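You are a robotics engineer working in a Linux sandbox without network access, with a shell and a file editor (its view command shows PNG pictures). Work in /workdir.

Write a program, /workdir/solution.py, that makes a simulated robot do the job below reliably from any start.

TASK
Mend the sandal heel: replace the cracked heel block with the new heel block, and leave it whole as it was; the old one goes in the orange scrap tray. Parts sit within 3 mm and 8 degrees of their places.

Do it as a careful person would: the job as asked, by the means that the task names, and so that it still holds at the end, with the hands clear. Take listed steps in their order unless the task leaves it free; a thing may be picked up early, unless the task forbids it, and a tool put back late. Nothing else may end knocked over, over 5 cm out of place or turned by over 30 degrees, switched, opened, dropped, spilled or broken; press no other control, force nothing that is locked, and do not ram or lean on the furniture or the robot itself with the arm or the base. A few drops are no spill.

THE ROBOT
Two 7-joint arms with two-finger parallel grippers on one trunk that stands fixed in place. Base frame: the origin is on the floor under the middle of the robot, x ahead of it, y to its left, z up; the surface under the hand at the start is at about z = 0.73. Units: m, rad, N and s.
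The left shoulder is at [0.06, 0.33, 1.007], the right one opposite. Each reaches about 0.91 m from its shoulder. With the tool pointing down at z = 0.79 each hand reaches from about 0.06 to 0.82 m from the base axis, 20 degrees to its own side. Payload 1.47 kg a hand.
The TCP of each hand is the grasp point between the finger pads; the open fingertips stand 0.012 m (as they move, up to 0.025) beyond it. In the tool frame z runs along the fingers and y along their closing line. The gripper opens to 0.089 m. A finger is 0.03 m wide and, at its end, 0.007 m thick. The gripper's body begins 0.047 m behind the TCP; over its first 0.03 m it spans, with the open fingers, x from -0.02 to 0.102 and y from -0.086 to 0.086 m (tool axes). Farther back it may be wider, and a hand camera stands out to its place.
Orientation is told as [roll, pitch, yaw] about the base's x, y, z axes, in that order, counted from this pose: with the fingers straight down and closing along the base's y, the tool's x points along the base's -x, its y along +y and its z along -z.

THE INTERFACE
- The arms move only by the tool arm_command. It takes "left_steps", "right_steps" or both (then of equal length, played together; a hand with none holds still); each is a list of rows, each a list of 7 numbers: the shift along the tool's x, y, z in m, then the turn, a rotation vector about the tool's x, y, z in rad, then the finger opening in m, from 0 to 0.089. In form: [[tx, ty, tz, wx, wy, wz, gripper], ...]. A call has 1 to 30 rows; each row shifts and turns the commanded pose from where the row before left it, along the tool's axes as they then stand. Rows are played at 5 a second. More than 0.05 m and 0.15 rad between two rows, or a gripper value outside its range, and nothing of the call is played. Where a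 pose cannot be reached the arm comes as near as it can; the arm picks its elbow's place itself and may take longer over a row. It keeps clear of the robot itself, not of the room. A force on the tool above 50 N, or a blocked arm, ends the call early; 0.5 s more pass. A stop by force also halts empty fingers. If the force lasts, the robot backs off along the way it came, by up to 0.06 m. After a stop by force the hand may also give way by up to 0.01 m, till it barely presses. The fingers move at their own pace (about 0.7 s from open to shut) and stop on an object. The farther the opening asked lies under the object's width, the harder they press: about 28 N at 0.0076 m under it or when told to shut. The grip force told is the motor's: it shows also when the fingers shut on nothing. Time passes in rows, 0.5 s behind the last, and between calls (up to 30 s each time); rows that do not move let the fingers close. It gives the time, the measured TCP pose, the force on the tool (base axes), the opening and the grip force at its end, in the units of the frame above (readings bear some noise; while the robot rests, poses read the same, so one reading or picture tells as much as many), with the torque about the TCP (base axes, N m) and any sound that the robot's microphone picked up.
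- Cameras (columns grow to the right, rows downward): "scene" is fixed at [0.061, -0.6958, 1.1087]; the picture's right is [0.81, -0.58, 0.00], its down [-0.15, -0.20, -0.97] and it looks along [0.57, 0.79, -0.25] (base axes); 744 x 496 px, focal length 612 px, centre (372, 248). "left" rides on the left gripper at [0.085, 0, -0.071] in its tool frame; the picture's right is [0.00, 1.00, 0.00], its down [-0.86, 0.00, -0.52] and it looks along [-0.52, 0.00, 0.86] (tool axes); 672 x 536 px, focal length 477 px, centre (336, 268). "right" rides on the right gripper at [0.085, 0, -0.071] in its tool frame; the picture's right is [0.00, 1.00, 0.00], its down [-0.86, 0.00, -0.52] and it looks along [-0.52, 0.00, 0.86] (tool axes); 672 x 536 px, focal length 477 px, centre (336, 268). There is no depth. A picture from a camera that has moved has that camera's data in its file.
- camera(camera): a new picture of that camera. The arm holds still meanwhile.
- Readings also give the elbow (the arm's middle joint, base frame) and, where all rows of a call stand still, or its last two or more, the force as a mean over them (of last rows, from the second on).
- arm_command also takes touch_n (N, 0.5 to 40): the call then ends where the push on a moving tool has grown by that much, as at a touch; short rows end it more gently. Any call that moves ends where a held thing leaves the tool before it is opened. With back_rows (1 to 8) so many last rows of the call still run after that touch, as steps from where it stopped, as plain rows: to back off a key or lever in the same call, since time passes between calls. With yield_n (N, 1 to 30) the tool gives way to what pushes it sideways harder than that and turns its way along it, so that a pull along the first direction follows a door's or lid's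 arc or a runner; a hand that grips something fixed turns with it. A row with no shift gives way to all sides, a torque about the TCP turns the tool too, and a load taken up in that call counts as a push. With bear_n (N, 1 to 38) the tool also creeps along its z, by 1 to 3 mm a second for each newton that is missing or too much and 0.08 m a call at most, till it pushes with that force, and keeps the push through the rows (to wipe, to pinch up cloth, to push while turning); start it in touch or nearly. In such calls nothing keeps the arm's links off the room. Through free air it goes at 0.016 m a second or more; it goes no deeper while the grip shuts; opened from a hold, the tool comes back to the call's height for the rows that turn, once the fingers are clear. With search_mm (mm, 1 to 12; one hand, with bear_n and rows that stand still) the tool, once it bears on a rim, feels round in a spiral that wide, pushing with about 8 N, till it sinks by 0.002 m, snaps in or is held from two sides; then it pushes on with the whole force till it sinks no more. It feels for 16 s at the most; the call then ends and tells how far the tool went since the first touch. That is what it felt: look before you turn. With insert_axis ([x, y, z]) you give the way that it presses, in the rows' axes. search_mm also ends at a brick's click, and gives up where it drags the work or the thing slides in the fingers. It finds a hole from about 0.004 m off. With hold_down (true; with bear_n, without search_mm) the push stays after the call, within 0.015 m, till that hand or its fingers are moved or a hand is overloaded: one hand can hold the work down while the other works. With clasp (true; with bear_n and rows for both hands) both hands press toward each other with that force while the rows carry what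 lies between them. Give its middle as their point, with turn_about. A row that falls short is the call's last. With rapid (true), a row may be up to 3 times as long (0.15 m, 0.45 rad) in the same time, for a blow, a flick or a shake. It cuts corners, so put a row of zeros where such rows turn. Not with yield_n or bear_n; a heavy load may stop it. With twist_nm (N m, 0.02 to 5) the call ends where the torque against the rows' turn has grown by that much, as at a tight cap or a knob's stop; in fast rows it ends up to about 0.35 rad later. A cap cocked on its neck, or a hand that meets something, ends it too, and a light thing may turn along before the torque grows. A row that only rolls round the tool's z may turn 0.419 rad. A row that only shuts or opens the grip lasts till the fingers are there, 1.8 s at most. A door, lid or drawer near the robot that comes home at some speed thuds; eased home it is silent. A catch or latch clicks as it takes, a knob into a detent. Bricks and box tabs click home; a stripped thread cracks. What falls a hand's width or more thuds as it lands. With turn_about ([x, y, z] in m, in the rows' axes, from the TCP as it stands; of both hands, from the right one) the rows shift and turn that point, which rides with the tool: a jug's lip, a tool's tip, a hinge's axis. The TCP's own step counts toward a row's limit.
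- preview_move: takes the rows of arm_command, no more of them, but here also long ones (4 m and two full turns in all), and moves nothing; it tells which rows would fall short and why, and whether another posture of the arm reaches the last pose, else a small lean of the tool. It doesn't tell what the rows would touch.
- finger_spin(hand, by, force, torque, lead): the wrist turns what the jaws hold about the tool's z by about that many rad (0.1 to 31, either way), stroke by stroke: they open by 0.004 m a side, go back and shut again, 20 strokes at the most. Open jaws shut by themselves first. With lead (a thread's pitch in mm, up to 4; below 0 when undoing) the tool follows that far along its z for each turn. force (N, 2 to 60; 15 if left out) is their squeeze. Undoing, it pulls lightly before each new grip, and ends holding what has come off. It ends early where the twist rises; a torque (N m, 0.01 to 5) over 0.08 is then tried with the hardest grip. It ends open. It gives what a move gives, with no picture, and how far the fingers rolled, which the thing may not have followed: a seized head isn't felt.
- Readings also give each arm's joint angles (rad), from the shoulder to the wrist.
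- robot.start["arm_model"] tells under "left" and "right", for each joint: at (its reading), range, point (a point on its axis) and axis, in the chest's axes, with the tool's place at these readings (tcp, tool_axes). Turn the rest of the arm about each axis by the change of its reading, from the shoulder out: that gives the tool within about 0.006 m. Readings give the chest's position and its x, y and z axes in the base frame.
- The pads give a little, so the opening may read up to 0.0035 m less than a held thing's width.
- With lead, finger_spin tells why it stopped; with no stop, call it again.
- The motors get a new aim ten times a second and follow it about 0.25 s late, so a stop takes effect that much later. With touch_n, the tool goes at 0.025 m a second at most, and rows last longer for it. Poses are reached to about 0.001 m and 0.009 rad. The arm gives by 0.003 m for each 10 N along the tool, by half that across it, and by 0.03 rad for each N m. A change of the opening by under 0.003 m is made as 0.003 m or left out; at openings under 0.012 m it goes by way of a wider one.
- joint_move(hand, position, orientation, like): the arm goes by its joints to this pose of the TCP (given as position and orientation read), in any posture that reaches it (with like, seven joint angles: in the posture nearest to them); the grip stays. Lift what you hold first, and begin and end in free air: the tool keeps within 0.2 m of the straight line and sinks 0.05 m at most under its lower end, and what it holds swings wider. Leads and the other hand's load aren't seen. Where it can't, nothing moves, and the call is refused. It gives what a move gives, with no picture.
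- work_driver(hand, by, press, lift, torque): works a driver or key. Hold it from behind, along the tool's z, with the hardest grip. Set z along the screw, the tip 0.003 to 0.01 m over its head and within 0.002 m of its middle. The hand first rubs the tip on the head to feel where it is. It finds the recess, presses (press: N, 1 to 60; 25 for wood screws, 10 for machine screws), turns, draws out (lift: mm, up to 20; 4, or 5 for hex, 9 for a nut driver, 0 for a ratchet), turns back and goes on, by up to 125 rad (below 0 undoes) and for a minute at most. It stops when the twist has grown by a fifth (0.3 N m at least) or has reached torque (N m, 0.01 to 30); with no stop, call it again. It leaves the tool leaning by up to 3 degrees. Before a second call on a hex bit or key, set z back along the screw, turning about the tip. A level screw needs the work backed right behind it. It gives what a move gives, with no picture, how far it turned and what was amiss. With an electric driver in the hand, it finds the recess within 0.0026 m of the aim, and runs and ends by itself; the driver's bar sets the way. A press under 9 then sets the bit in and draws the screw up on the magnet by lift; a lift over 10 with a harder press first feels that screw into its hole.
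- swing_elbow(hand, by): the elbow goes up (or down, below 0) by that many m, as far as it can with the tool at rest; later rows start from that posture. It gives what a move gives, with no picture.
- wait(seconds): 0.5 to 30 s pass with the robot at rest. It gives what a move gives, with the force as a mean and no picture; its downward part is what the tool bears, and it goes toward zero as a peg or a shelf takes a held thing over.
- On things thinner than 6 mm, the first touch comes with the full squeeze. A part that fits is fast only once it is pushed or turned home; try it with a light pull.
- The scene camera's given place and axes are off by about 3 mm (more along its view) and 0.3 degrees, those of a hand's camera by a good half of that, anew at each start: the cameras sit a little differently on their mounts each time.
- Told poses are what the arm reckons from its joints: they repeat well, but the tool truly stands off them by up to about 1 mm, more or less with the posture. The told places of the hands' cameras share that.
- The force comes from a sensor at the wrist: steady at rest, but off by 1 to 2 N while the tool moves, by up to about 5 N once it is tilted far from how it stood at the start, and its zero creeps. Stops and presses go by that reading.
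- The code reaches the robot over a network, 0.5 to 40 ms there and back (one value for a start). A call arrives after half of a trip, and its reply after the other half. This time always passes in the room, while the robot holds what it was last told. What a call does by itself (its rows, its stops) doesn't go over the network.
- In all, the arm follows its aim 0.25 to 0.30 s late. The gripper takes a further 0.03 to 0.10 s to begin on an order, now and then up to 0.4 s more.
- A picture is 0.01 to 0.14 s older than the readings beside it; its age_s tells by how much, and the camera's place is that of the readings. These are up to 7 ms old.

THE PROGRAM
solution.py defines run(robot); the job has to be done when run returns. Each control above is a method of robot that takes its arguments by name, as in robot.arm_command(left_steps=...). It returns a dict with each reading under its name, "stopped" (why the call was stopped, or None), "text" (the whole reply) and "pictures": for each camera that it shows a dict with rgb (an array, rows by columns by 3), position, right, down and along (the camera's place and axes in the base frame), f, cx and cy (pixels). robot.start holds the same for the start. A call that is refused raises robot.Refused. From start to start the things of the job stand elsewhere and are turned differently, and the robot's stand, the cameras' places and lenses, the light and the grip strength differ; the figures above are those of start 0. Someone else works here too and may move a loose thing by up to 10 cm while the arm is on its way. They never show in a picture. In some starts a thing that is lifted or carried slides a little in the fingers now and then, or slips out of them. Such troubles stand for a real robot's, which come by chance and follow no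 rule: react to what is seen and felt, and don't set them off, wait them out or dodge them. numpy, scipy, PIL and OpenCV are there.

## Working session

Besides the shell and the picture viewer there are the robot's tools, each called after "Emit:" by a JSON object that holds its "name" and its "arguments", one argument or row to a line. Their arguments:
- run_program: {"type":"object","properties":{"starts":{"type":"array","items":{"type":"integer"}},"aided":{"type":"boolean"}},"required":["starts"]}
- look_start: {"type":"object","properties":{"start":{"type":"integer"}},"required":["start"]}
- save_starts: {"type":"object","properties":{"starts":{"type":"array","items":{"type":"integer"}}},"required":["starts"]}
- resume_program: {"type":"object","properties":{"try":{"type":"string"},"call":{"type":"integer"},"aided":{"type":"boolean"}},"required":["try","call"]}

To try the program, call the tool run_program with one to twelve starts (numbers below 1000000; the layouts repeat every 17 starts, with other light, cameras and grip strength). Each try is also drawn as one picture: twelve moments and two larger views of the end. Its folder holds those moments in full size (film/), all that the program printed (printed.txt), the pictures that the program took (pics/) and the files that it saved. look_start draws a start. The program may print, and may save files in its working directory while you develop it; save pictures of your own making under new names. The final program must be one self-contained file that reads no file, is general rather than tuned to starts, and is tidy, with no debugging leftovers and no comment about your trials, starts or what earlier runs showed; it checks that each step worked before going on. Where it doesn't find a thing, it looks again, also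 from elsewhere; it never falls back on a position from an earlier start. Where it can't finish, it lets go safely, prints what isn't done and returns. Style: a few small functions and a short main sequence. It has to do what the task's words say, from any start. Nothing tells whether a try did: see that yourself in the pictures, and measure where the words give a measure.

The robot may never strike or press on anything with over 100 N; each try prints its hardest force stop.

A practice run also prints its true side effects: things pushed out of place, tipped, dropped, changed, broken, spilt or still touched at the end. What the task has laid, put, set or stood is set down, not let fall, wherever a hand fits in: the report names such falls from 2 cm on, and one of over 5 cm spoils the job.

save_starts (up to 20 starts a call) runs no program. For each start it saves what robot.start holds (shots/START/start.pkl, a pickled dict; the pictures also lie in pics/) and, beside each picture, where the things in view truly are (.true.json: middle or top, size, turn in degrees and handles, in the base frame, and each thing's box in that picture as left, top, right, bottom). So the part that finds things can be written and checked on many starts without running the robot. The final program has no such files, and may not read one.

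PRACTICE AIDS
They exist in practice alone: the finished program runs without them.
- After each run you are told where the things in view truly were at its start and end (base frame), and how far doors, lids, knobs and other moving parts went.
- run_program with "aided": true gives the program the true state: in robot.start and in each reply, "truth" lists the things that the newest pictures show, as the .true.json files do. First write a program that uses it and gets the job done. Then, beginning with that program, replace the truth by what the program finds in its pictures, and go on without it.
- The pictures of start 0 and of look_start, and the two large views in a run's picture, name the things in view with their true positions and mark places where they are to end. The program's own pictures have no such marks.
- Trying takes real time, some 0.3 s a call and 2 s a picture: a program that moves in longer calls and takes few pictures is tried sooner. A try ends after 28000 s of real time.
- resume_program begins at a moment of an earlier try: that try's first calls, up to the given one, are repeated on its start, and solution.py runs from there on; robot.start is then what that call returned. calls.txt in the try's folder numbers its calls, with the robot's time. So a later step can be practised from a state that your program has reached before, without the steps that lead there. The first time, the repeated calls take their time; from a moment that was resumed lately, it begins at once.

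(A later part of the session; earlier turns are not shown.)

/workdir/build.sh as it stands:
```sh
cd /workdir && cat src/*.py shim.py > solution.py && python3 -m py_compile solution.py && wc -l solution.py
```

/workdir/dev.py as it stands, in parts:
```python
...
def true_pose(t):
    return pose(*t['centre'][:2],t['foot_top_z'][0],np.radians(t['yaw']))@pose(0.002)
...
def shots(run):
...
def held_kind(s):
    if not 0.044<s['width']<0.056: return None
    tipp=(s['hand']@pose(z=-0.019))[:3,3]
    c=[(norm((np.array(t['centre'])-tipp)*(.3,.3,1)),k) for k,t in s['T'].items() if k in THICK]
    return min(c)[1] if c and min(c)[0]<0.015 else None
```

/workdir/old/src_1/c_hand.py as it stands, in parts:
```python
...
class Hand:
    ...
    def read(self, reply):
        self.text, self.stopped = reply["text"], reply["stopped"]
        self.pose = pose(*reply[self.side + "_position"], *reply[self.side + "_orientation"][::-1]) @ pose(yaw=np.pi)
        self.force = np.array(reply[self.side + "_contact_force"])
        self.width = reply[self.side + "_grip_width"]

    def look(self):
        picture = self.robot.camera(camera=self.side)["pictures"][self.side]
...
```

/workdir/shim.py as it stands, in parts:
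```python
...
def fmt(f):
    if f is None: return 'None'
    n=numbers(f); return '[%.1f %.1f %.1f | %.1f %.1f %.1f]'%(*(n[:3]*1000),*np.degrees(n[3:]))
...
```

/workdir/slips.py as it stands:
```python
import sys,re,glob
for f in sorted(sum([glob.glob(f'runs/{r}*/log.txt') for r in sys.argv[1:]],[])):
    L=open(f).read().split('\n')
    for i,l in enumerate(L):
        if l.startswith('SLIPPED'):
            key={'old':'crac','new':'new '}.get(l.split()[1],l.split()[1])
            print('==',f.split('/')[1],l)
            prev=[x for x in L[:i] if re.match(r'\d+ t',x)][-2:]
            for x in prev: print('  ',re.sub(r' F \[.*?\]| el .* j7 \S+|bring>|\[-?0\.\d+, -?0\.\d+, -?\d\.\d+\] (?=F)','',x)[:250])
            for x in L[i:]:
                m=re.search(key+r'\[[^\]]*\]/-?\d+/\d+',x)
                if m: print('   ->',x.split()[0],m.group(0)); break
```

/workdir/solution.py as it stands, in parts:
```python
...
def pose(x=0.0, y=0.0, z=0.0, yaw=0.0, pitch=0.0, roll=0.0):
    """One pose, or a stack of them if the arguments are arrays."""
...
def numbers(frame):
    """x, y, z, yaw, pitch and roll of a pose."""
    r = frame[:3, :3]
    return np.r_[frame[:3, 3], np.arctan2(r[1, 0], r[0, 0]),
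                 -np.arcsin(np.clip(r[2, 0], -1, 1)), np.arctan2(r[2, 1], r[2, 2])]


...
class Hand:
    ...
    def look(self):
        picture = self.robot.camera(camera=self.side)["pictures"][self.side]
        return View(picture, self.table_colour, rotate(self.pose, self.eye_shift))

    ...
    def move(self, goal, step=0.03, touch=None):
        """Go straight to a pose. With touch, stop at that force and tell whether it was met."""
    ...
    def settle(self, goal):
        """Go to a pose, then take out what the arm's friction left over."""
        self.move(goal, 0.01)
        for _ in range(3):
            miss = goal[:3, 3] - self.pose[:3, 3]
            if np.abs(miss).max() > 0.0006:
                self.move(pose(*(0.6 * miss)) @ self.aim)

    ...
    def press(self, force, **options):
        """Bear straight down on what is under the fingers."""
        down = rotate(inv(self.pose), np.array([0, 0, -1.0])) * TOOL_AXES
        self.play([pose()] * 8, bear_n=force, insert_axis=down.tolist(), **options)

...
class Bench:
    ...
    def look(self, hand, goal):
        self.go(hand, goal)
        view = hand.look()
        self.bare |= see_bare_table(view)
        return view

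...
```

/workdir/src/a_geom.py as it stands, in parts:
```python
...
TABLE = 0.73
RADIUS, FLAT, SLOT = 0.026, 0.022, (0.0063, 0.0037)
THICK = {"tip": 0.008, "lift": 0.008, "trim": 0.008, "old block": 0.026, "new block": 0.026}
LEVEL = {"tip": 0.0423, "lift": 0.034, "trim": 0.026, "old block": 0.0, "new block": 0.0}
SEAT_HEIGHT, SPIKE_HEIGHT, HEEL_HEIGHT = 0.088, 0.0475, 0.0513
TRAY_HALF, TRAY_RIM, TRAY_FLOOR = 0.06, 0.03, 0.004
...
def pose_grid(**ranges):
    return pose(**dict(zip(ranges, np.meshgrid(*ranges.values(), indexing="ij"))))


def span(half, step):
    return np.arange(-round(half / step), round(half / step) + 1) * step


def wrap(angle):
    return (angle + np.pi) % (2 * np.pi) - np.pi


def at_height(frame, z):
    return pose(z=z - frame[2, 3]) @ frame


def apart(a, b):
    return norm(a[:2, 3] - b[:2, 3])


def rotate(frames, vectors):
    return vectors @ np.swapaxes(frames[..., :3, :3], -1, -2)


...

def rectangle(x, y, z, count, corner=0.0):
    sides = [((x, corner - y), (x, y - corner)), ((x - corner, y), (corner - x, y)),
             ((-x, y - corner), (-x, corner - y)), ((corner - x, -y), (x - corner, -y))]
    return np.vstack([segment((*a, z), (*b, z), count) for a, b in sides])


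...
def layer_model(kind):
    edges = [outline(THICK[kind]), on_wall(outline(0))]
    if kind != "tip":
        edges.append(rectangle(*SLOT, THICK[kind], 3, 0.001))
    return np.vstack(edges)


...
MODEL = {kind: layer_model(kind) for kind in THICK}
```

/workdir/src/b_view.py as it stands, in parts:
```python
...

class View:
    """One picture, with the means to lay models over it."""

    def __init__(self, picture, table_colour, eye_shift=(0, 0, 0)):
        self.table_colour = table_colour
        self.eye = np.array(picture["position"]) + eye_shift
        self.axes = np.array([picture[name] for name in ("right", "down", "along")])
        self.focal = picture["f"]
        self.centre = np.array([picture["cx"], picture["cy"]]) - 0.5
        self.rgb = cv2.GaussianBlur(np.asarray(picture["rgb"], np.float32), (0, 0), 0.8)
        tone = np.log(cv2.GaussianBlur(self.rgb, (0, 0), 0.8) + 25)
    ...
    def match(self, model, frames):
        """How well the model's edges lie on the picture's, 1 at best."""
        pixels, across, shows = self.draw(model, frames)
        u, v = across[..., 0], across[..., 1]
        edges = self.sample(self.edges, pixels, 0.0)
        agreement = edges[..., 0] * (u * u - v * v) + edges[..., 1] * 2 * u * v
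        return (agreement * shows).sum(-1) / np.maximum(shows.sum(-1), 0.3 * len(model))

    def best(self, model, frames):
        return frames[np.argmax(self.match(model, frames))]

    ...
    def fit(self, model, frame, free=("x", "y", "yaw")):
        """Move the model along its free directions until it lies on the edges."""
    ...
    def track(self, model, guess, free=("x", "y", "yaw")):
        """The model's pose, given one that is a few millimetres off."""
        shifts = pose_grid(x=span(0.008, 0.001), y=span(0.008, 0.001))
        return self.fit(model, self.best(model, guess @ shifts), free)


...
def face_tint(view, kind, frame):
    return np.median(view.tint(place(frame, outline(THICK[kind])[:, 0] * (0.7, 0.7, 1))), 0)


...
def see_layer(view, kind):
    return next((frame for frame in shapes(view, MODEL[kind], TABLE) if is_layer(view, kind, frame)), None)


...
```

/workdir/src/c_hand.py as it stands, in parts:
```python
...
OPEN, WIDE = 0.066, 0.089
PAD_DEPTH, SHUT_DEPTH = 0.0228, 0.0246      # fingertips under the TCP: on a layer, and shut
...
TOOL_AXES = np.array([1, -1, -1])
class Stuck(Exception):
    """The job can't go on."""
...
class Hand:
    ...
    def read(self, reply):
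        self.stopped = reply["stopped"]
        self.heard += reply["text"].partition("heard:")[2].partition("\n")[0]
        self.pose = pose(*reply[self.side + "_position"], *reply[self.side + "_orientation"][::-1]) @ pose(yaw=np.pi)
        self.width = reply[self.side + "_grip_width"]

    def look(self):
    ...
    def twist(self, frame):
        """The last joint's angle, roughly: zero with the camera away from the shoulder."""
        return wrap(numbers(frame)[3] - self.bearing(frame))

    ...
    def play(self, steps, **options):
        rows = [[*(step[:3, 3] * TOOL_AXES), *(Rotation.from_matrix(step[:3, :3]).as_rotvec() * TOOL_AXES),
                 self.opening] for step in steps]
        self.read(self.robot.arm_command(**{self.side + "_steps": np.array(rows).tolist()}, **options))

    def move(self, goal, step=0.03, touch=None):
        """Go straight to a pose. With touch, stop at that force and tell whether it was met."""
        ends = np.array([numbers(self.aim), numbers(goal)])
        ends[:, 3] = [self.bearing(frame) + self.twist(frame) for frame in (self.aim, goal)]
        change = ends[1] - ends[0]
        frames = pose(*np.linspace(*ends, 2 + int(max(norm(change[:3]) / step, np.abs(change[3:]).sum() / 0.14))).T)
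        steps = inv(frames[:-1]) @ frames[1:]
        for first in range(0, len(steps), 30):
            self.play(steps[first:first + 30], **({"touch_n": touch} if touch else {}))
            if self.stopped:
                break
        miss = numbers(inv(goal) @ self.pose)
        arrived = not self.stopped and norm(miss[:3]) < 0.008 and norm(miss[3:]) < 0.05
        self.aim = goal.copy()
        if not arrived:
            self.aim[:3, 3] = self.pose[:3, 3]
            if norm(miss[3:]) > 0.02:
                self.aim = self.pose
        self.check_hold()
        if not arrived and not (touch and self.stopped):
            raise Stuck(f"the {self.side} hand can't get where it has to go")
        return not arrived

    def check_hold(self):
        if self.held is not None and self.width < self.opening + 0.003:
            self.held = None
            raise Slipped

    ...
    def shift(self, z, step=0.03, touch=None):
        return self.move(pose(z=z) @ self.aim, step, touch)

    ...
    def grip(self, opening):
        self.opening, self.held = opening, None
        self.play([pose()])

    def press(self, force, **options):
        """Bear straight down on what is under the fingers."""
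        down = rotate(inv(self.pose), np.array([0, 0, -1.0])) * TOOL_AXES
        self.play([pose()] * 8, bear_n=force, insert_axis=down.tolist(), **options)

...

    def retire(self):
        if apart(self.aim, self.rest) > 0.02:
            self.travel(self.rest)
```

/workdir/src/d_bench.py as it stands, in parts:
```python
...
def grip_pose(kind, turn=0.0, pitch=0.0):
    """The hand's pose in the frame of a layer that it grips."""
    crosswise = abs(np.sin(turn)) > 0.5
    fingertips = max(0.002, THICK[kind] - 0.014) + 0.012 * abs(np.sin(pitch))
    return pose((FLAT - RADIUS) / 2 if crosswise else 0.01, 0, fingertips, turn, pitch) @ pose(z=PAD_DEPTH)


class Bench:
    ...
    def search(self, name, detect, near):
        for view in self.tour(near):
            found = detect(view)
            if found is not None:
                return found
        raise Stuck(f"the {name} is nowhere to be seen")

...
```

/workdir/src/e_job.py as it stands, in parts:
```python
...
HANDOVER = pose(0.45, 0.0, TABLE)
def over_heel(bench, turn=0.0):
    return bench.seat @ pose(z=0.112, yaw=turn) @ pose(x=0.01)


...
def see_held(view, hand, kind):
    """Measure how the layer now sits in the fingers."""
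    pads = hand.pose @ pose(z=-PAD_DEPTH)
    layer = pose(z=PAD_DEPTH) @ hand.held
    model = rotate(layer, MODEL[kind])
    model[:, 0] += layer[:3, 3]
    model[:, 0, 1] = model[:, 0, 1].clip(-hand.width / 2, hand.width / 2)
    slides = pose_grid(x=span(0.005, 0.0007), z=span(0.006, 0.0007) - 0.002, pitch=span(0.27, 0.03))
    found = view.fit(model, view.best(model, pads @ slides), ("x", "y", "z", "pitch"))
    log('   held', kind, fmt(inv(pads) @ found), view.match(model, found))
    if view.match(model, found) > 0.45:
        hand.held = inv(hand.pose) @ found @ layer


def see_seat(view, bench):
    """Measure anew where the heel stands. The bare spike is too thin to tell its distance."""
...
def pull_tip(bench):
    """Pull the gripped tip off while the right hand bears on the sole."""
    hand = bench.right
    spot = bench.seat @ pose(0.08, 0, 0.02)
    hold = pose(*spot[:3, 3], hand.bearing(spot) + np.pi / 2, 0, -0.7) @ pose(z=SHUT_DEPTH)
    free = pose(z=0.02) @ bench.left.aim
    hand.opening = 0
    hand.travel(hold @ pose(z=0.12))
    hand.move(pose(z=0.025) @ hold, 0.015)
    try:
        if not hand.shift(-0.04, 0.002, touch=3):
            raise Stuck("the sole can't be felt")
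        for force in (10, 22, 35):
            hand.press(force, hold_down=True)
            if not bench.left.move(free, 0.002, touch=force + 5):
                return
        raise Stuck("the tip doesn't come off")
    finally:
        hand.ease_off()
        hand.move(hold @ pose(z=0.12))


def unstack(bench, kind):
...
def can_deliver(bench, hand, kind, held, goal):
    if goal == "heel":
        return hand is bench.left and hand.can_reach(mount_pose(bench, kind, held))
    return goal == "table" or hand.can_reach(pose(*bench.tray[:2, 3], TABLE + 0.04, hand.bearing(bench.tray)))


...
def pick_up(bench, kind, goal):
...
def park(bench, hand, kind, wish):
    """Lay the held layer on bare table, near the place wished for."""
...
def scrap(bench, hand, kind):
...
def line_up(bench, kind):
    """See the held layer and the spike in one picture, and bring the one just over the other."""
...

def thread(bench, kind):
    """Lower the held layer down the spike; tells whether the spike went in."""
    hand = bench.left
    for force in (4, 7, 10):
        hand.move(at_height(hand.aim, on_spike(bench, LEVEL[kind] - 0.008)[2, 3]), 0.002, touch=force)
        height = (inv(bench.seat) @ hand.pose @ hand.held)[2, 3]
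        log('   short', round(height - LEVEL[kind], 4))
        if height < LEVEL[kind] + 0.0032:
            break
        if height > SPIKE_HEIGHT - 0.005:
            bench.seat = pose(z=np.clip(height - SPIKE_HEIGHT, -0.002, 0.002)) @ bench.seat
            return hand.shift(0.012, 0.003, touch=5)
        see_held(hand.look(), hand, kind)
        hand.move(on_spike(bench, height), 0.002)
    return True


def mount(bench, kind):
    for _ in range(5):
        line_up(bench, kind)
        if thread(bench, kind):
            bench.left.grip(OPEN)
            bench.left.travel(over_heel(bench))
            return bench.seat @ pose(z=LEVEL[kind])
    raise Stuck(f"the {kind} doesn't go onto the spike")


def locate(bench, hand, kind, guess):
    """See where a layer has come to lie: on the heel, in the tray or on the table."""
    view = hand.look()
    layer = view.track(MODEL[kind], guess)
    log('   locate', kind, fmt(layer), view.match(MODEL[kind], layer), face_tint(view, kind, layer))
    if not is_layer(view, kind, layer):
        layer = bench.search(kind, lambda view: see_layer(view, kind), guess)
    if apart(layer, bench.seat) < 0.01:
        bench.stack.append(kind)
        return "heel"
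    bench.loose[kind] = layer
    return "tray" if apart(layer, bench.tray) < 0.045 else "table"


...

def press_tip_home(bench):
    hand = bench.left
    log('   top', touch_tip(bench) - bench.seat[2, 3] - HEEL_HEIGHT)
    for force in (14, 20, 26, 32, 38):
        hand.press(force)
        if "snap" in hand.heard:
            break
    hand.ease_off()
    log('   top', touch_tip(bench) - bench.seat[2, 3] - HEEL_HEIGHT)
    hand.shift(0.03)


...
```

```bash
cd /workdir && cat > exp.py <<'EOF'
import pickle as _pk
def fake(robot):
    s=robot.start
    s.setdefault('chest position',[0,0,1.007]); s.setdefault('arm_model',{'left':{'point':[[0.06,0.33,0]]},'right':{'point':[[0.06,-0.33,0]]}})
    s['pictures']={c:robot.r.camera(camera=c)['pictures'][c] for c in('left','right')}
def run(robot):
    fake(robot); L=Hand(robot,'left'); L.opening=0.043
    p=numbers(L.pose); top=pose(*p[:3],-np.pi/2)
    for dx,dy in [(0,0),(0.001,0),(0.002,0),(0.001,0.001),(0.001,0.002),(0.002,0.002),(0,0.002),(0.001,0.003)]:
        L.settle(pose(dx,dy,-0.003)@top)
        L.press(1.5); L.press(3); L.press(6); L.look()
        L.press(1); L.aim=L.pose; L.move(top,0.004)
EOF
python3 -c "
import pickle
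s=pickle.load(open('/workdir/shots/0/start.pkl','rb')); print(s['arm_model']['left']['point'][0],s['arm_model']['left']['axis'])"; cat src/*.py exp.py shim.py > solution.py
```

```text
[0.06, 0.33, 0.0] [[0.0, 0.0, -1.0], [0.8256, 0.5643, 0.0], [0.2449, -0.3582, -0.901], [0.6203, 0.772, -0.1384], [-0.778, 0.628, 0.0161], [0.6281, 0.7781, 0.0006], [-0.0001, -0.0007, 1.0]]
```

Emit:
{"name": "resume_program", "arguments": {
  "try": "011_start7",
  "call": 214,
  "aided": true
}}

```text
start 7: the program ran to its end; ended at 387 s after 67 calls; force stops 0; side effects: wj heel lift is still touched; picture: runs/012_start7/film.png
truly, at the start (base frame, m): new heel block middle [0.587, 0.244, 0.743], turned 75.0 degrees; heel trim middle [0.61, 0.132, 0.848], turned -90.0 degrees; heel lift middle [0.61, 0.132, 0.856], turned -90.0 degrees; heel tip middle [0.61, 0.132, 0.865], turned -90.0 degrees; cracked heel block middle [0.61, 0.132, 0.831], turned -90.0 degrees; orange scrap tray top [0.57, -0.195, 0.734], turned -90.0 degrees; lasted sandal middle [0.61, 0.042, 0.804], turned -90.0 degrees; scrap tray middle [0.57, -0.195, 0.745], turned -90.0 degrees
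truly, at the end (base frame, m): new heel block middle [0.61, 0.133, 0.831], turned -90.0 degrees; heel trim middle [0.61, 0.133, 0.848], turned -90.0 degrees; heel lift middle [0.608, 0.132, 0.875], turned -90.0 degrees; heel tip middle [0.45, 0.212, 0.734], turned -90.0 degrees; cracked heel block middle [0.569, -0.193, 0.747], turned 0.0 degrees; lasted sandal middle [0.61, 0.043, 0.804], turned -90.0 degrees; heeling cradle middle [0.61, 0.045, 0.777], turned -90.0 degrees; heel leaflet middle [0.839, 0.191, 0.863], turned -99.0 degrees; letter l slug middle [0.59, 0.355, 0.742], turned -90.0 degrees; thumb nut middle [0.655, 0.35, 0.738], turned 180.0 degrees; letter i slug middle [0.53, 0.355, 0.742], turned -90.0 degrees; letter r slug middle [0.59, 0.405, 0.742], turned -90.0 degrees; thumb nut middle [0.655, 0.41, 0.738], turned 180.0 degrees; figure seven slug middle [0.53, 0.405, 0.742], turned -90.0 degrees; scrap tray middle [0.57, -0.195, 0.745], turned -90.0 degrees
```

```bash
cd /workdir && d=$(ls -d runs/012*|tail -1); grep -E "press|PIC|Trace|Stuck|Error" $d/log.txt | grep -v "'bear_n': 1}" | sed -E 's/ el .*//; s/PIC.*(lift\[[^ ]*).*(last[^ ]*).*/\1 \2/; s/^[0-9]+ t[0-9]+ L press 8 .{10}//' | cut -c1-120
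```

```text
 1.5} [0.6079, 0.119, 0.8905] [-0.002, 0.002, 1.571] F [-0.4, 0.3, 2.4] w 0.0506
 3} [0.6079, 0.1189, 0.8905] [-0.004, 0.0, 1.571] F [-0.4, 0.3, 3.8] w 0.0506
 6} [0.6083, 0.1189, 0.8905] [-0.004, 0.0, 1.571] F [-1.0, 0.5, 5.4] w 0.0506
5 lift[609,131,869]/-90/1 last[610,43,804]/-90/0
 1.5} [0.6094, 0.12, 0.8895] [-0.004, 0.0, 1.571] F [0.1, 1.3, 1.8] w 0.0506
 3} [0.6095, 0.1201, 0.8893] [-0.002, -0.002, 1.571] F [-0.1, 2.5, 2.5] w 0.0506
 6} [0.61, 0.1201, 0.8891] [-0.005, -0.002, 1.571] F [-0.9, 3.2, 6.6] w 0.0506
15 lift[610,132,868]/-90/1 last[610,43,804]/-90/0
 1.5} [0.6095, 0.1194, 0.89] [0.005, -0.002, 1.571] F [-0.4, 2.1, 2.4] w 0.0506
 3} [0.6099, 0.1195, 0.8899] [0.005, -0.003, 1.571] F [-0.5, 2.5, 4.0] w 0.0506
 6} [0.6107, 0.1197, 0.8895] [0.003, -0.003, 1.571] F [-0.6, 3.0, 5.3] w 0.0506
25 lift[611,132,869]/-90/1 last[610,43,804]/-90/1
 1.5} [0.6084, 0.1198, 0.8893] [-0.004, -0.002, 1.571] F [0.2, 0.4, 1.6] w 0.0506
 3} [0.6092, 0.12, 0.8891] [-0.004, -0.003, 1.571] F [-0.8, 1.7, 3.8] w 0.0506
 6} [0.609, 0.1202, 0.8887] [-0.005, -0.005, 1.571] F [0.4, 1.8, 2.4] w 0.0506
33 lift[609,132,868]/-90/1 last[610,43,804]/-90/0
 1.5} [0.6093, 0.1206, 0.889] [0.005, 0.0, 1.571] F [0.6, 0.0, 0.9] w 0.0499
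 3} [0.6091, 0.1208, 0.8784] [0.007, 0.0, 1.571] F [0.4, -0.2, -0.4] w 0.0499
 6} [0.6097, 0.1206, 0.8773] [0.004, 0.002, 1.573] F [-0.6, 1.0, 5.7] w 0.0506
42 lift[610,133,856]/-90/0 last[610,43,804]/-90/0
 1.5} [0.6102, 0.1209, 0.889] [-0.004, 0.007, 1.571] F [-0.6, 0.0, 1.3] w 0.0499
 3} [0.61, 0.1212, 0.8776] [-0.004, 0.007, 1.571] F [0.1, 0.0, 0.2] w 0.0499
 6} [0.6102, 0.121, 0.8774] [0.0, 0.007, 1.571] F [-1.8, 0.8, 6.2] w 0.0506
49 lift[610,133,856]/-90/0 last[610,43,804]/-90/0
 1.5} [0.6088, 0.1212, 0.8896] [-0.002, -0.002, 1.571] F [0.9, -0.2, 1.2] w 0.0499
 3} [0.6091, 0.1213, 0.8889] [-0.003, -0.002, 1.571] F [0.9, -0.1, 2.6] w 0.0506
 6} [0.6091, 0.121, 0.8772] [-0.003, 0.002, 1.571] F [-0.3, 0.2, 6.8] w 0.0506
56 lift[609,133,856]/-90/1 last[610,43,804]/-90/0
 1.5} [0.6091, 0.1216, 0.8895] [-0.002, 0.0, 1.571] F [0.5, -2.1, 1.8] w 0.0506
 3} [0.6091, 0.1216, 0.8894] [-0.002, 0.002, 1.571] F [0.5, -2.7, 2.1] w 0.0506
 6} [0.6094, 0.1214, 0.8891] [-0.005, 0.002, 1.571] F [-0.7, -2.4, 5.9] w 0.0506
63 lift[610,134,868]/-90/1 last[610,43,804]/-90/0
```

```bash
cd /workdir && cat > t8.py <<'EOF'
from dev import *
import types
log=lambda *a:None
import dev; dev.log=log
R={}
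for run in sorted(sum([glob.glob('runs/%s_*'%a) for a in sys.argv[1:]],[])):
    seen=set()
    for s in shots(run):
        k=held_kind(s) if s['cam']=='left' else None
        if not k or not('line_up' in s['who'] or 'mount>look' in s['who']) or k in seen or 'heeling cradle' not in s['T']: continue
        seen.add(k)
        t=s['T']['heeling cradle']; seat=pose(t['centre'][0],t['centre'][1]+0.0857,0.818,-np.pi/2)
        stack=sorted([q for q in THICK if q!=k and q in s['T'] and norm(np.array(s['T'][q]['centre'][:2])-seat[:2,3])<0.005],key=LEVEL.get)
        t=s['T'][k]
        if t['tilt']>1: continue
        tp=true_pose(t); tp[2,3]=t['centre'][2]-(0.0047 if k=='tip' else THICK[k]/2)
        turn=round(wrap(numbers(s['hand'])[3]-np.radians(t['yaw']))/(np.pi/2))*np.pi/2
        h=types.SimpleNamespace(pose=s['hand'],width=s['width'],held=inv(grip_pose(k,turn,round(numbers(s['hand'])[4]/0.2)*0.2)))
        b=types.SimpleNamespace(seat=seat.copy(),stack=stack); v=s['view'](); nominal=h.pose@h.held
        see_held(v,h,k); see_seat(v,b)
        part=h.pose@h.held
        e1=(part-tp)[:3,3]*1000; e2=(b.seat-seat)[:3,3]*1000
        R.setdefault(k+str(round(turn)%6),[]).append(np.r_[e1-e2,e1,np.degrees(numbers(part)[4])])
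for k,v in R.items():
    v=np.array(v); print(k,len(v),'rel,part,pitch',v.mean(0).round(1),v.std(0).round(1))
EOF
python3 t8.py 010 011; grep -A2 "^212 PIC" runs/011_start7/log.txt | cut -c1-150
```

```text
212 PIC left bring>mount>line_up>look>look new [609,133,831]/-90/0 trim[609,133,848]/-90/0 lift[608,163,888]/-90/0 tip[450,212,734]/-90/0 crac[569,-19
   held lift [-1.9 0.2 -2.3 | 0.0 1.2 0.0] 0.8486562173608536
   seat 2 [608.5 130.9 817.2 | -90.2 -0.0 0.0] 0.8239516431604108Traceback (most recent call last):
  File "/workdir/t8.py", line 8, in <module>
    for s in shots(run):
             ~~~~~^^^^^
  File "/workdir/dev.py", line 24, in shots
    S=json.load(open(f'{run}/shots.json'))
                ~~~~^^^^^^^^^^^^^^^^^^^^^
FileNotFoundError: [Errno 2] No such file or directory: 'runs/011_start14/shots.json'
```

```bash
cd /workdir && sed -i "s|    S=json.load(open(f'{run}/shots.json'))|    if not os.path.exists(f'{run}/shots.json'): return\n    S=json.load(open(f'{run}/shots.json'))|" dev.py; python3 t8.py 010 011
```

```text
new block3 8 rel,part,pitch [ 0.6 -0.4  0.2 -0.1 -0.2  0.2 -0.1] [0.3 0.3 0.7 0.4 0.4 0.7 0.3]
trim0 14 rel,part,pitch [ 0.8  0.6 -0.5  0.2  0.5 -0.6  0.5] [0.3 0.7 0.7 0.4 0.6 1.  0.2]
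lift0 10 rel,part,pitch [ 0.6  0.8 -1.1 -0.1  0.5 -1.   0.5] [0.5 0.5 0.6 0.6 0.7 1.  0.2]
tip0 6 rel,part,pitch [ 0.7  1.3 -0.5  0.   0.8 -0.1  1. ] [0.3 0.4 0.5 0.7 0.9 1.3 0.3]
new block0 5 rel,part,pitch [ 0.5 -0.  -0.2  0.  -0.1 -0.2 -0.1] [0.3 0.5 1.4 0.2 0.2 1.4 0.4]
new block2 1 rel,part,pitch [-0.1 -0.4 -0.1 -1.2 -0.1 -0.1  0.3] [0. 0. 0. 0. 0. 0. 0.]
lift2 1 rel,part,pitch [-1.1 -0.3 -3.6 -1.5 -0.6 -2.3 -0.5] [0. 0. 0. 0. 0. 0. 0.]
trim2 1 rel,part,pitch [ 0.8 -0.4  0.6 -0.   0.1 -0.1 -0.3] [0. 0. 0. 0. 0. 0. 0.]
```

```bash
cd /workdir && cat > t9.py <<'EOF'
from dev import *
import types, dev
dev.log=lambda *a:None
data=[]
for run in sorted(sum([glob.glob('runs/%s_*'%a) for a in sys.argv[1:]],[])):
    seen=set()
    for s in shots(run):
        k=held_kind(s) if s['cam']=='left' else None
        if not k or not('line_up' in s['who'] or 'mount>look' in s['who']) or k in seen or 'heeling cradle' not in s['T']: continue
        seen.add(k)
        t=s['T']['heeling cradle']; seat=pose(t['centre'][0]-0.0005,t['centre'][1]+0.0857,0.818,-np.pi/2)
        stack=sorted([q for q in THICK if q!=k and q in s['T'] and norm(np.array(s['T'][q]['centre'][:2])-seat[:2,3])<0.005],key=LEVEL.get)
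        t=s['T'][k]
        if t['tilt']>1: continue
        tp=true_pose(t); tp[2,3]=t['centre'][2]-(0.0047 if k=='tip' else THICK[k]/2)
        turn=round(wrap(numbers(s['hand'])[3]-np.radians(t['yaw']))/(np.pi/2))*np.pi/2
        data.append((s,s['view'](),k,seat,stack,tp,turn))
def trial(name,rad=0.026,gap=0.0,drop=False,tipth=0.008):
    def arc(z, first, last, count):
        return np.array([[(rad * np.cos(a), rad * np.sin(a), z), (-np.sin(a), np.cos(a), 0), (0, 0, 1)] for a in np.linspace(first, last, 2 * count + 1)[1::2]])
    dev.arc=arc; dev.THICK['tip']=tipth
    R={}
    for s,v,k,seat,stack,tp,turn in data:
        held=inv(grip_pose(k,turn,round(numbers(s['hand'])[4]/0.2)*0.2)); w=s['width']-gap
        pads = s['hand'] @ pose(z=-PAD_DEPTH); layer = pose(z=PAD_DEPTH) @ held
        model = rotate(layer, dev.layer_model(k)); model[:, 0] += layer[:3, 3]
        if drop: model=model[np.abs(model[:,0,1])<w/2-0.001]
        model[:, 0, 1] = model[:, 0, 1].clip(-w / 2, w / 2)
        slides = pose_grid(x=span(0.003, 0.0007), z=span(0.003, 0.0007), pitch=span(0.06, 0.03))
        part = v.fit(model, v.best(model, pads @ slides), ("x", "y", "z", "pitch"))@layer
        b=types.SimpleNamespace(seat=seat.copy(),stack=stack); see_seat(v,b)
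        e=((part-tp)[:3,3]-(b.seat-seat)[:3,3])*1000
        R.setdefault(k[:3]+str(round(turn)%6),[]).append(np.r_[e[1:],np.degrees(numbers(part)[4])])
    print(name,' | '.join('%s '%k+' '.join('%.1f±%.1f'%ab for ab in zip(np.mean(v,0),np.std(v,0))) for k,v in R.items() if len(v)>2))
trial('base')
trial('r85',0.02585)
trial('r85 gap.3',0.02585,0.0003)
trial('r85 drop',0.02585,drop=True)
trial('r75 drop',0.02575,drop=True)
trial('r75 gap.4',0.02575,0.0004)
trial('r75 gap.4 t78',0.02575,0.0004,tipth=0.0078)
EOF
python3 t9.py 010 011
```

```text
base new3 -0.4±0.3 0.2±0.7 -0.1±0.3 | tri0 0.6±0.7 -0.5±0.7 0.5±0.2 | lif0 0.8±0.5 -1.1±0.6 0.5±0.2 | tip0 1.0±0.5 -0.2±0.7 0.8±0.4 | new0 -0.0±0.5 -0.2±1.4 -0.1±0.4
r85 new3 -0.0±0.3 0.5±0.7 -0.0±0.3 | tri0 0.7±0.7 -0.7±0.6 0.6±0.2 | lif0 1.0±0.5 -1.3±0.5 0.7±0.2 | tip0 1.1±0.5 -0.3±0.7 1.0±0.4 | new0 -0.1±0.5 0.1±1.4 -0.0±0.4
r85 gap.3 new3 -0.1±0.3 0.4±0.7 -0.0±0.3 | tri0 0.4±0.7 -0.4±0.6 0.4±0.2 | lif0 0.5±0.5 -0.9±0.5 0.4±0.2 | tip0 0.8±0.4 -0.0±0.5 0.7±0.4 | new0 -0.2±0.6 0.1±1.4 -0.0±0.4
r85 drop new3 0.0±0.3 0.5±0.7 -0.0±0.3 | tri0 0.2±0.7 -0.3±0.6 0.3±0.3 | lif0 0.6±0.6 -1.0±0.7 0.5±0.3 | tip0 1.5±4.1 -0.7±4.0 1.4±3.4 | new0 -0.3±0.5 0.2±1.4 -0.1±0.3
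r75 drop new3 0.2±0.3 0.7±0.7 -0.0±0.3 | tri0 0.2±0.7 -0.3±0.6 0.3±0.3 | lif0 0.7±0.6 -1.1±0.6 0.6±0.4 | tip0 1.4±4.1 -0.6±4.0 1.4±3.4 | new0 -0.3±0.5 0.4±1.4 -0.1±0.4
r75 gap.4 new3 0.1±0.3 0.6±0.7 -0.0±0.3 | tri0 0.3±0.7 -0.4±0.6 0.4±0.2 | lif0 0.4±0.5 -0.8±0.5 0.4±0.2 | tip0 0.6±0.5 0.2±0.7 0.6±0.5 | new0 -0.2±0.5 0.3±1.4 -0.0±0.4
r75 gap.4 t78 new3 0.1±0.3 0.6±0.7 -0.0±0.3 | tri0 0.3±0.7 -0.4±0.6 0.4±0.2 | lif0 0.4±0.5 -0.8±0.5 0.4±0.2 | tip0 0.6±0.4 0.3±0.5 0.8±0.4 | new0 -0.2±0.5 0.3±1.4 -0.0±0.4
```

```bash
cd /workdir && cat > ed.py <<'EOF'
def cut(s,a,b,new):
    i=s.index(a); j=s.index(b,i) if b else len(s); return s[:i]+new+s[j:]
def rep(s,a,b):
    assert a in s, a
    return s.replace(a,b)
def load(n): 
    import glob
    return open(glob.glob(f'/workdir/src/{n}_*.py')[0]).read()
def save(n,s):
    import glob
    open(glob.glob(f'/workdir/src/{n}_*.py')[0],'w').write(s)
EOF
python3 - <<'EOF'
from ed import *
a=load('a')
a=cut(a,"def arc(","def rectangle(",'''def arc(z, first, last, count):
    radius = RADIUS - 0.00015               # the round side is faceted
    return np.array([[(radius * np.cos(a), radius * np.sin(a), z), (-np.sin(a), np.cos(a), 0), (0, 0, 1)]
                     for a in np.linspace(first, last, 2 * count + 1)[1::2]])


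''')
save('a',a)
b=load('b')
b=cut(b,"TINT = ","\n\nclass View",'''TINT = {"tip": (-0.93, -1.02, -0.9), "lift": (0.24, 0.17, 0.26), "trim": (-0.05, -0.34, -0.94),
        "old block": (-0.17, -0.37, -0.42), "new block": (0.15, -0.12, -0.32)}
''')
save('b',b)
c=load('c')
c=rep(c,'''        self.width = reply[self.side + "_grip_width"]
''','''        self.force = np.array(reply[self.side + "_contact_force"])
        self.width = reply[self.side + "_grip_width"]
        self.last_joint = reply[self.side + "_joint angles"][-1]
''')
c=rep(c,'''        change = ends[1] - ends[0]
''','''        ends[0, 3] += 2 * np.pi * round((self.last_joint - self.twist(self.aim)) / (2 * np.pi))
        change = ends[1] - ends[0]
''')
c=cut(c,"    def press(","    def retire(",'''    def press(self, force, slide=(0, 0, 0), **options):
        """Come straight down on what is under the fingers and bear on it, sliding that far meanwhile."""
        down, slide = rotate(inv(self.pose), np.array([(0, 0, -1.0), slide]))
        self.play([pose(*slide / 8)] * 8, bear_n=force, insert_axis=(down * TOOL_AXES).tolist(), **options)

    def ease_off(self):
        self.press(1)
        self.aim = self.pose

''')
save('c',c)
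e=load('e')
e=rep(e,"clip(-hand.width / 2, hand.width / 2)","clip(0.0003 - hand.width / 2, hand.width / 2 - 0.0003)")
e=rep(e,'''        hand.ease_off()
        hand.move(hold''','''        hand.ease_off()
        hand.shift(0.025, 0.01)
        hand.move(hold''')
e=rep(e,'''    hand.ease_off()
    log(''','''    hand.ease_off()
    hand.shift(0.02, 0.01)
    log(''')
e=cut(e,"def thread(","def locate(",'''def thread(bench, kind):
    """Let the held layer down the spike, feeling along its slot where it hangs; tells whether the spike went in."""
    hand = bench.left
    along, idle = bench.seat[:3, 0], hand.force

    def sink(force, slide=0.0):
        for _ in range(4):
            before = hand.pose[2, 3]
            hand.press(force, slide * along)
            slide, height = 0.0, (inv(bench.seat) @ hand.pose @ hand.held)[2, 3]
            log('   short', round(height - LEVEL[kind], 4))
            if before - hand.pose[2, 3] < 0.002 or height < LEVEL[kind] + 0.002:
                break
        return height

    entered = max(SPIKE_HEIGHT - 0.007, LEVEL[kind] + 0.003)
    height = sink(4)
    way = 1 if (hand.force - idle) @ along > 0 else -1
    for slide in (1, 1, 1, -3, -1, -1, -1):
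        if height > entered:
            height = sink(5, 0.0006 * way * slide)
    if LEVEL[kind] + 0.004 < height < entered:
        height = sink(10)
    hand.ease_off()
    hand.check_hold()
    return height < entered


def mount(bench, kind):
    hand = bench.left
    for _ in range(5):
        line_up(bench, kind)
        if thread(bench, kind):
            hand.grip(OPEN)
            return bench.seat @ pose(z=LEVEL[kind])
        bench.seat = at_height(bench.seat, (hand.pose @ hand.held)[2, 3] - SPIKE_HEIGHT)
        hand.shift(0.012, 0.003, touch=5)
    raise Stuck(f"the {kind} doesn't go onto the spike")


''')
e=cut(e,"def locate(","def press_tip_home(",'''def sits_on_heel(bench, kind):
    place_on_heel = bench.seat @ pose(z=LEVEL[kind])
    view = bench.look(bench.left, over_heel(bench))
    layer = view.track(MODEL[kind], place_on_heel, ("x", "y", "z", "yaw"))
    off = numbers(inv(place_on_heel) @ layer)
    log('   sits', kind, fmt(inv(place_on_heel) @ layer), view.match(MODEL[kind], layer))
    return view.match(MODEL[kind], layer) > 0.65 and norm(off[:2]) < 0.003 and abs(off[2]) < 0.004


def locate(bench, kind, guess):
    """See where a layer has come to lie: on the heel, in the tray or on the table."""
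    if kind in bench.stack:
        bench.stack.remove(kind)
    if apart(guess, bench.seat) < 0.04 and sits_on_heel(bench, kind):
        bench.stack.append(kind)
        return "heel"
    view = bench.busy.look()
    layer = view.track(MODEL[kind], at_height(guess, min(guess[2, 3], TABLE + TRAY_FLOOR)))
    log('   locate', kind, fmt(layer), view.match(MODEL[kind], layer), face_tint(view, kind, layer))
    if view.match(MODEL[kind], layer) < 0.7:
        layer = bench.search(kind, lambda view: see_layer(view, kind), guess)
    bench.loose[kind] = layer
    return "tray" if apart(layer, bench.tray) < 0.045 else "table"


def bring(bench, kind, goal):
    """Get a layer to the heel, the tray or the table, wherever it is and whatever befalls it."""
    for _ in range(10):
        try:
            hand = unstack(bench, kind) if kind in bench.stack else pick_up(bench, kind, goal)
            if not can_deliver(bench, hand, kind, hand.held, goal):
                laid = park(bench, hand, kind, HANDOVER)
            elif goal == "heel":
                laid = mount(bench, kind)
            elif goal == "tray":
                laid = scrap(bench, hand, kind)
            else:
                laid = park(bench, hand, kind, at_height(pose(-0.16, 0.08) @ bench.seat, TABLE))
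        except Slipped:
            log('SLIPPED', kind)
            bench.busy.grip(OPEN)
            laid = at_height(bench.busy.pose, TABLE)
        if locate(bench, kind, laid) == goal:
            return
    raise Stuck(f"the {kind} can't be brought to the {goal}")


''')
save('e',e)
EOF
./build.sh; cat > sum.py <<'EOF'
import sys,re,glob
for f in sorted(sum([glob.glob(f'runs/{r}*/log.txt') for r in sys.argv[1:]],[])):
    o=f.split('/')[1][4:].replace('start','s')+':'
    for l in open(f):
        w=l.split()
        if l.startswith('   held'): o+=' '+w[1][:3]+'('+w[-1][1:4]+')'
        elif l.startswith('   short'): o+='%.0f,'%(float(w[1])*1000)
        elif l.startswith('   sits'): o+='[%s %s]'%(l.split('[')[1].split()[2],w[-1][1:4])
        elif l.startswith('SLIPPED'): o+=' SLIP-'+w[1]
        elif 'heard: snap' in l: o+=' snap'+(re.search(r"bear_n': (\d+)",l) or [0,'?'])[1]
        elif 'heard: pop' in l: o+=' pop'+(re.search(r"touch_n': (\d+)",l) or [0,'?'])[1]
        elif l.startswith('   top'): o+=' top%.1f'%(float(w[1])*1000)
        elif l.startswith('NOTE'): o+=' '+l[5:].strip()
        elif re.match(r'[\w<>.]*(Stuck|Error|Refused)',l): o+=' '+l.strip()[:90]
    print(o)
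EOF
```

```text
864 solution.py
```

Emit:
{"name": "run_program", "arguments": {
  "starts": [7,14,16,28,30,32],
  "aided": true
}}

```text
start 7: the program ran to its end; ended at 4 s after 2 calls; force stops 0; side effects: none; picture: runs/013_start7/film.png
truly, at the start (base frame, m): new heel block middle [0.587, 0.244, 0.743], turned 75.0 degrees; heel trim middle [0.61, 0.132, 0.848], turned -90.0 degrees; heel lift middle [0.61, 0.132, 0.856], turned -90.0 degrees; heel tip middle [0.61, 0.132, 0.865], turned -90.0 degrees; cracked heel block middle [0.61, 0.132, 0.831], turned -90.0 degrees; orange scrap tray top [0.57, -0.195, 0.734], turned -90.0 degrees; lasted sandal middle [0.61, 0.042, 0.804], turned -90.0 degrees; scrap tray middle [0.57, -0.195, 0.745], turned -90.0 degrees
truly, at the end (base frame, m): new heel block middle [0.587, 0.244, 0.743], turned 75.0 degrees; heel trim middle [0.61, 0.132, 0.848], turned -90.0 degrees; heel lift middle [0.61, 0.132, 0.856], turned -90.0 degrees; heel tip middle [0.61, 0.132, 0.865], turned -90.0 degrees; cracked heel block middle [0.61, 0.132, 0.831], turned -90.0 degrees; orange scrap tray top [0.57, -0.195, 0.734], turned -90.0 degrees; scrap tray middle [0.57, -0.195, 0.745], turned -90.0 degrees; lasted sandal middle [0.61, 0.042, 0.804], turned -90.0 degrees
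FAILED Stuck("the right hand can't get where it has to go")

start 14: the program ran to its end; ended at 5 s after 2 calls; force stops 0; side effects: none; picture: runs/013_start14/film.png
truly, at the start (base frame, m): new heel block middle [0.497, 0.208, 0.743], turned -99.0 degrees; heel trim middle [0.61, 0.233, 0.848], turned -90.0 degrees; heel lift middle [0.61, 0.233, 0.856], turned -90.0 degrees; heel tip middle [0.61, 0.233, 0.865], turned -90.0 degrees; cracked heel block middle [0.61, 0.232, 0.831], turned -90.0 degrees; orange scrap tray top [0.57, -0.095, 0.734], turned -90.0 degrees; letter i slug middle [0.53, 0.455, 0.742], turned -90.0 degrees; letter l slug middle [0.59, 0.455, 0.742], turned -90.0 degrees; lasted sandal middle [0.61, 0.142, 0.804], turned -90.0 degrees; figure seven slug middle [0.53, 0.505, 0.742], turned -90.0 degrees; letter r slug middle [0.59, 0.505, 0.742], turned -90.0 degrees; thumb nut middle [0.655, 0.45, 0.738], turned -180.0 degrees; thumb nut middle [0.655, 0.51, 0.738], turned -180.0 degrees; scrap tray middle [0.57, -0.095, 0.745], turned -90.0 degrees; heeling cradle middle [0.61, 0.145, 0.777], turned -90.0 degrees; keeper plate middle [0.525, 0.647, 0.734], turned -90.0 degrees
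truly, at the end (base frame, m): new heel block middle [0.497, 0.208, 0.743], turned -99.0 degrees; heel trim middle [0.61, 0.233, 0.848], turned -90.0 degrees; heel lift middle [0.61, 0.233, 0.856], turned -90.0 degrees; heel tip middle [0.61, 0.233, 0.865], turned -90.0 degrees; cracked heel block middle [0.61, 0.232, 0.831], turned -90.0 degrees; orange scrap tray top [0.57, -0.095, 0.734], turned -90.0 degrees; letter i slug middle [0.53, 0.455, 0.742], turned -90.0 degrees; letter l slug middle [0.59, 0.455, 0.742], turned -90.0 degrees; lasted sandal middle [0.61, 0.142, 0.804], turned -90.0 degrees; figure seven slug middle [0.53, 0.505, 0.742], turned -90.0 degrees; letter r slug middle [0.59, 0.505, 0.742], turned -90.0 degrees; scrap tray middle [0.57, -0.095, 0.745], turned -90.0 degrees; thumb nut middle [0.655, 0.45, 0.738], turned -180.0 degrees; thumb nut middle [0.655, 0.51, 0.738], turned -180.0 degrees; heeling cradle middle [0.61, 0.145, 0.777], turned -90.0 degrees; keeper plate middle [0.525, 0.647, 0.734], turned -90.0 degrees
FAILED Stuck("the right hand can't get where it has to go")

start 16: the program ran to its end; ended at 10 s after 4 calls; force stops 0; side effects: none; picture: runs/013_start16/film.png
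truly, at the start (base frame, m): new heel block middle [0.651, 0.316, 0.743], turned -62.0 degrees; heel trim middle [0.71, 0.182, 0.848], turned -90.0 degrees; heel lift middle [0.71, 0.182, 0.856], turned -90.0 degrees; heel tip middle [0.71, 0.182, 0.865], turned -90.0 degrees; cracked heel block middle [0.71, 0.182, 0.831], turned -90.0 degrees; orange scrap tray top [0.67, -0.145, 0.734], turned -90.0 degrees; lasted sandal middle [0.71, 0.092, 0.804], turned -90.0 degrees; letter i slug middle [0.63, 0.405, 0.742], turned -90.0 degrees; figure seven slug middle [0.63, 0.455, 0.742], turned -90.0 degrees
truly, at the end (base frame, m): new heel block middle [0.651, 0.316, 0.743], turned -62.0 degrees; heel trim middle [0.71, 0.182, 0.848], turned -90.0 degrees; heel lift middle [0.71, 0.182, 0.856], turned -90.0 degrees; heel tip middle [0.71, 0.182, 0.865], turned -90.0 degrees; cracked heel block middle [0.71, 0.182, 0.831], turned -90.0 degrees; orange scrap tray top [0.67, -0.145, 0.734], turned -90.0 degrees; letter i slug middle [0.63, 0.405, 0.742], turned -90.0 degrees; figure seven slug middle [0.63, 0.455, 0.742], turned -90.0 degrees; letter l slug middle [0.69, 0.405, 0.742], turned -90.0 degrees; letter r slug middle [0.69, 0.455, 0.742], turned -90.0 degrees; keeper plate middle [0.625, 0.597, 0.734], turned -90.0 degrees; scrap tray middle [0.67, -0.145, 0.745], turned -90.0 degrees; lasted sandal middle [0.71, 0.092, 0.804], turned -90.0 degrees; thumb nut middle [0.755, 0.4, 0.738], turned 180.0 degrees; heeling cradle middle [0.71, 0.095, 0.777], turned -90.0 degrees; thumb nut middle [0.755, 0.46, 0.738], turned 180.0 degrees
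FAILED Stuck("the right hand can't get where it has to go")

start 28: the program ran to its end; ended at 6 s after 2 calls; force stops 0; side effects: none; picture: runs/013_start28/film.png
truly, at the start (base frame, m): new heel block middle [0.467, 0.077, 0.743], turned -134.0 degrees; heel trim middle [0.61, 0.132, 0.848], turned -90.0 degrees; heel lift middle [0.61, 0.132, 0.856], turned -90.0 degrees; heel tip middle [0.61, 0.132, 0.865], turned -90.0 degrees; cracked heel block middle [0.61, 0.132, 0.831], turned -90.0 degrees; orange scrap tray top [0.57, -0.195, 0.734], turned -90.0 degrees; lasted sandal middle [0.61, 0.042, 0.804], turned -90.0 degrees; letter i slug middle [0.53, 0.355, 0.742], turned -90.0 degrees; figure seven slug middle [0.53, 0.405, 0.742], turned -90.0 degrees; letter l slug middle [0.59, 0.355, 0.742], turned -90.0 degrees; letter r slug middle [0.59, 0.405, 0.742], turned -90.0 degrees; scrap tray middle [0.57, -0.195, 0.745], turned -90.0 degrees; heeling cradle middle [0.61, 0.045, 0.777], turned -90.0 degrees; thumb nut middle [0.655, 0.35, 0.738], turned 180.0 degrees; thumb nut middle [0.655, 0.41, 0.738], turned 180.0 degrees
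truly, at the end (base frame, m): new heel block middle [0.467, 0.077, 0.743], turned -134.0 degrees; heel trim middle [0.61, 0.132, 0.848], turned -90.0 degrees; heel lift middle [0.61, 0.132, 0.856], turned -90.0 degrees; heel tip middle [0.61, 0.132, 0.865], turned -90.0 degrees; cracked heel block middle [0.61, 0.132, 0.831], turned -90.0 degrees; orange scrap tray top [0.57, -0.195, 0.734], turned -90.0 degrees; lasted sandal middle [0.61, 0.042, 0.804], turned -90.0 degrees; letter i slug middle [0.53, 0.355, 0.742], turned -90.0 degrees; scrap tray middle [0.57, -0.195, 0.745], turned -90.0 degrees; figure seven slug middle [0.53, 0.405, 0.742], turned -90.0 degrees; letter l slug middle [0.59, 0.355, 0.742], turned -90.0 degrees; letter r slug middle [0.59, 0.405, 0.742], turned -90.0 degrees; heeling cradle middle [0.61, 0.045, 0.777], turned -90.0 degrees; thumb nut middle [0.655, 0.35, 0.738], turned 180.0 degrees; thumb nut middle [0.655, 0.41, 0.738], turned 180.0 degrees
FAILED Stuck("the right hand can't get where it has to go")

start 30: the program ran to its end; ended at 6 s after 2 calls; force stops 0; side effects: none; picture: runs/013_start30/film.png
truly, at the start (base frame, m): new heel block middle [0.486, 0.187, 0.743], turned 141.0 degrees; heel trim middle [0.66, 0.183, 0.848], turned -90.0 degrees; heel lift middle [0.66, 0.183, 0.856], turned -90.0 degrees; heel tip middle [0.66, 0.183, 0.865], turned -90.0 degrees; cracked heel block middle [0.66, 0.182, 0.831], turned -90.0 degrees; orange scrap tray top [0.62, -0.145, 0.734], turned -90.0 degrees; letter i slug middle [0.58, 0.405, 0.742], turned -90.0 degrees; figure seven slug middle [0.58, 0.455, 0.742], turned -90.0 degrees; letter l slug middle [0.64, 0.405, 0.742], turned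 -90.0 degrees; letter r slug middle [0.64, 0.455, 0.742], turned -90.0 degrees; lasted sandal middle [0.66, 0.092, 0.804], turned -90.0 degrees; thumb nut middle [0.705, 0.4, 0.738], turned -180.0 degrees
truly, at the end (base frame, m): new heel block middle [0.486, 0.187, 0.743], turned 141.0 degrees; heel trim middle [0.66, 0.183, 0.848], turned -90.0 degrees; heel lift middle [0.66, 0.183, 0.856], turned -90.0 degrees; heel tip middle [0.66, 0.183, 0.865], turned -90.0 degrees; cracked heel block middle [0.66, 0.182, 0.831], turned -90.0 degrees; orange scrap tray top [0.62, -0.145, 0.734], turned -90.0 degrees; letter i slug middle [0.58, 0.405, 0.742], turned -90.0 degrees; figure seven slug middle [0.58, 0.455, 0.742], turned -90.0 degrees; letter l slug middle [0.64, 0.405, 0.742], turned -90.0 degrees; letter r slug middle [0.64, 0.455, 0.742], turned -90.0 degrees; scrap tray middle [0.62, -0.145, 0.745], turned -90.0 degrees; lasted sandal middle [0.66, 0.092, 0.804], turned -90.0 degrees; thumb nut middle [0.705, 0.4, 0.738], turned -180.0 degrees
FAILED Stuck("the right hand can't get where it has to go")

start 32: the program ran to its end; ended at 4 s after 2 calls; force stops 0; side effects: none; picture: runs/013_start32/film.png
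truly, at the start (base frame, m): new heel block middle [0.592, 0.219, 0.743], turned -90.0 degrees; heel trim middle [0.61, 0.132, 0.848], turned -90.0 degrees; heel lift middle [0.61, 0.132, 0.856], turned -90.0 degrees; heel tip middle [0.61, 0.132, 0.865], turned -90.0 degrees; cracked heel block middle [0.61, 0.132, 0.831], turned -90.0 degrees; orange scrap tray top [0.57, -0.195, 0.734], turned -90.0 degrees; letter i slug middle [0.53, 0.355, 0.742], turned -90.0 degrees; figure seven slug middle [0.53, 0.405, 0.742], turned -90.0 degrees; letter l slug middle [0.59, 0.355, 0.742], turned -90.0 degrees; letter r slug middle [0.59, 0.405, 0.742], turned -90.0 degrees; lasted sandal middle [0.61, 0.042, 0.804], turned -90.0 degrees; thumb nut middle [0.655, 0.35, 0.738], turned 180.0 degrees; thumb nut middle [0.655, 0.41, 0.738], turned 180.0 degrees; scrap tray middle [0.57, -0.195, 0.745], turned -90.0 degrees; keeper plate middle [0.525, 0.547, 0.734], turned -90.0 degrees; heeling cradle middle [0.61, 0.045, 0.777], turned -90.0 degrees
truly, at the end (base frame, m): new heel block middle [0.592, 0.219, 0.743], turned -90.0 degrees; heel trim middle [0.61, 0.132, 0.848], turned -90.0 degrees; heel lift middle [0.61, 0.132, 0.856], turned -90.0 degrees; heel tip middle [0.61, 0.132, 0.865], turned -90.0 degrees; cracked heel block middle [0.61, 0.132, 0.831], turned -90.0 degrees; orange scrap tray top [0.57, -0.195, 0.734], turned -90.0 degrees; letter i slug middle [0.53, 0.355, 0.742], turned -90.0 degrees; figure seven slug middle [0.53, 0.405, 0.742], turned -90.0 degrees; letter l slug middle [0.59, 0.355, 0.742], turned -90.0 degrees; scrap tray middle [0.57, -0.195, 0.745], turned -90.0 degrees; letter r slug middle [0.59, 0.405, 0.742], turned -90.0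 degrees; lasted sandal middle [0.61, 0.042, 0.804], turned -90.0 degrees; thumb nut middle [0.655, 0.35, 0.738], turned 180.0 degrees; thumb nut middle [0.655, 0.41, 0.738], turned 180.0 degrees; keeper plate middle [0.525, 0.547, 0.734], turned -90.0 degrees
FAILED Stuck("the right hand can't get where it has to go")
```

```bash
cd /workdir && python3 sum.py 013; python3 slips.py 013 | grep -v "^   [0-9].*settle" | cut -c1-130
```

```text
s14: <run_path>.Stuck: the right hand can't get where it has to go
s16: <run_path>.Stuck: the right hand can't get where it has to go
s28: <run_path>.Stuck: the right hand can't get where it has to go
s30: <run_path>.Stuck: the right hand can't get where it has to go
s32: <run_path>.Stuck: the right hand can't get where it has to go
s7: <run_path>.Stuck: the right hand can't get where it has to go
```

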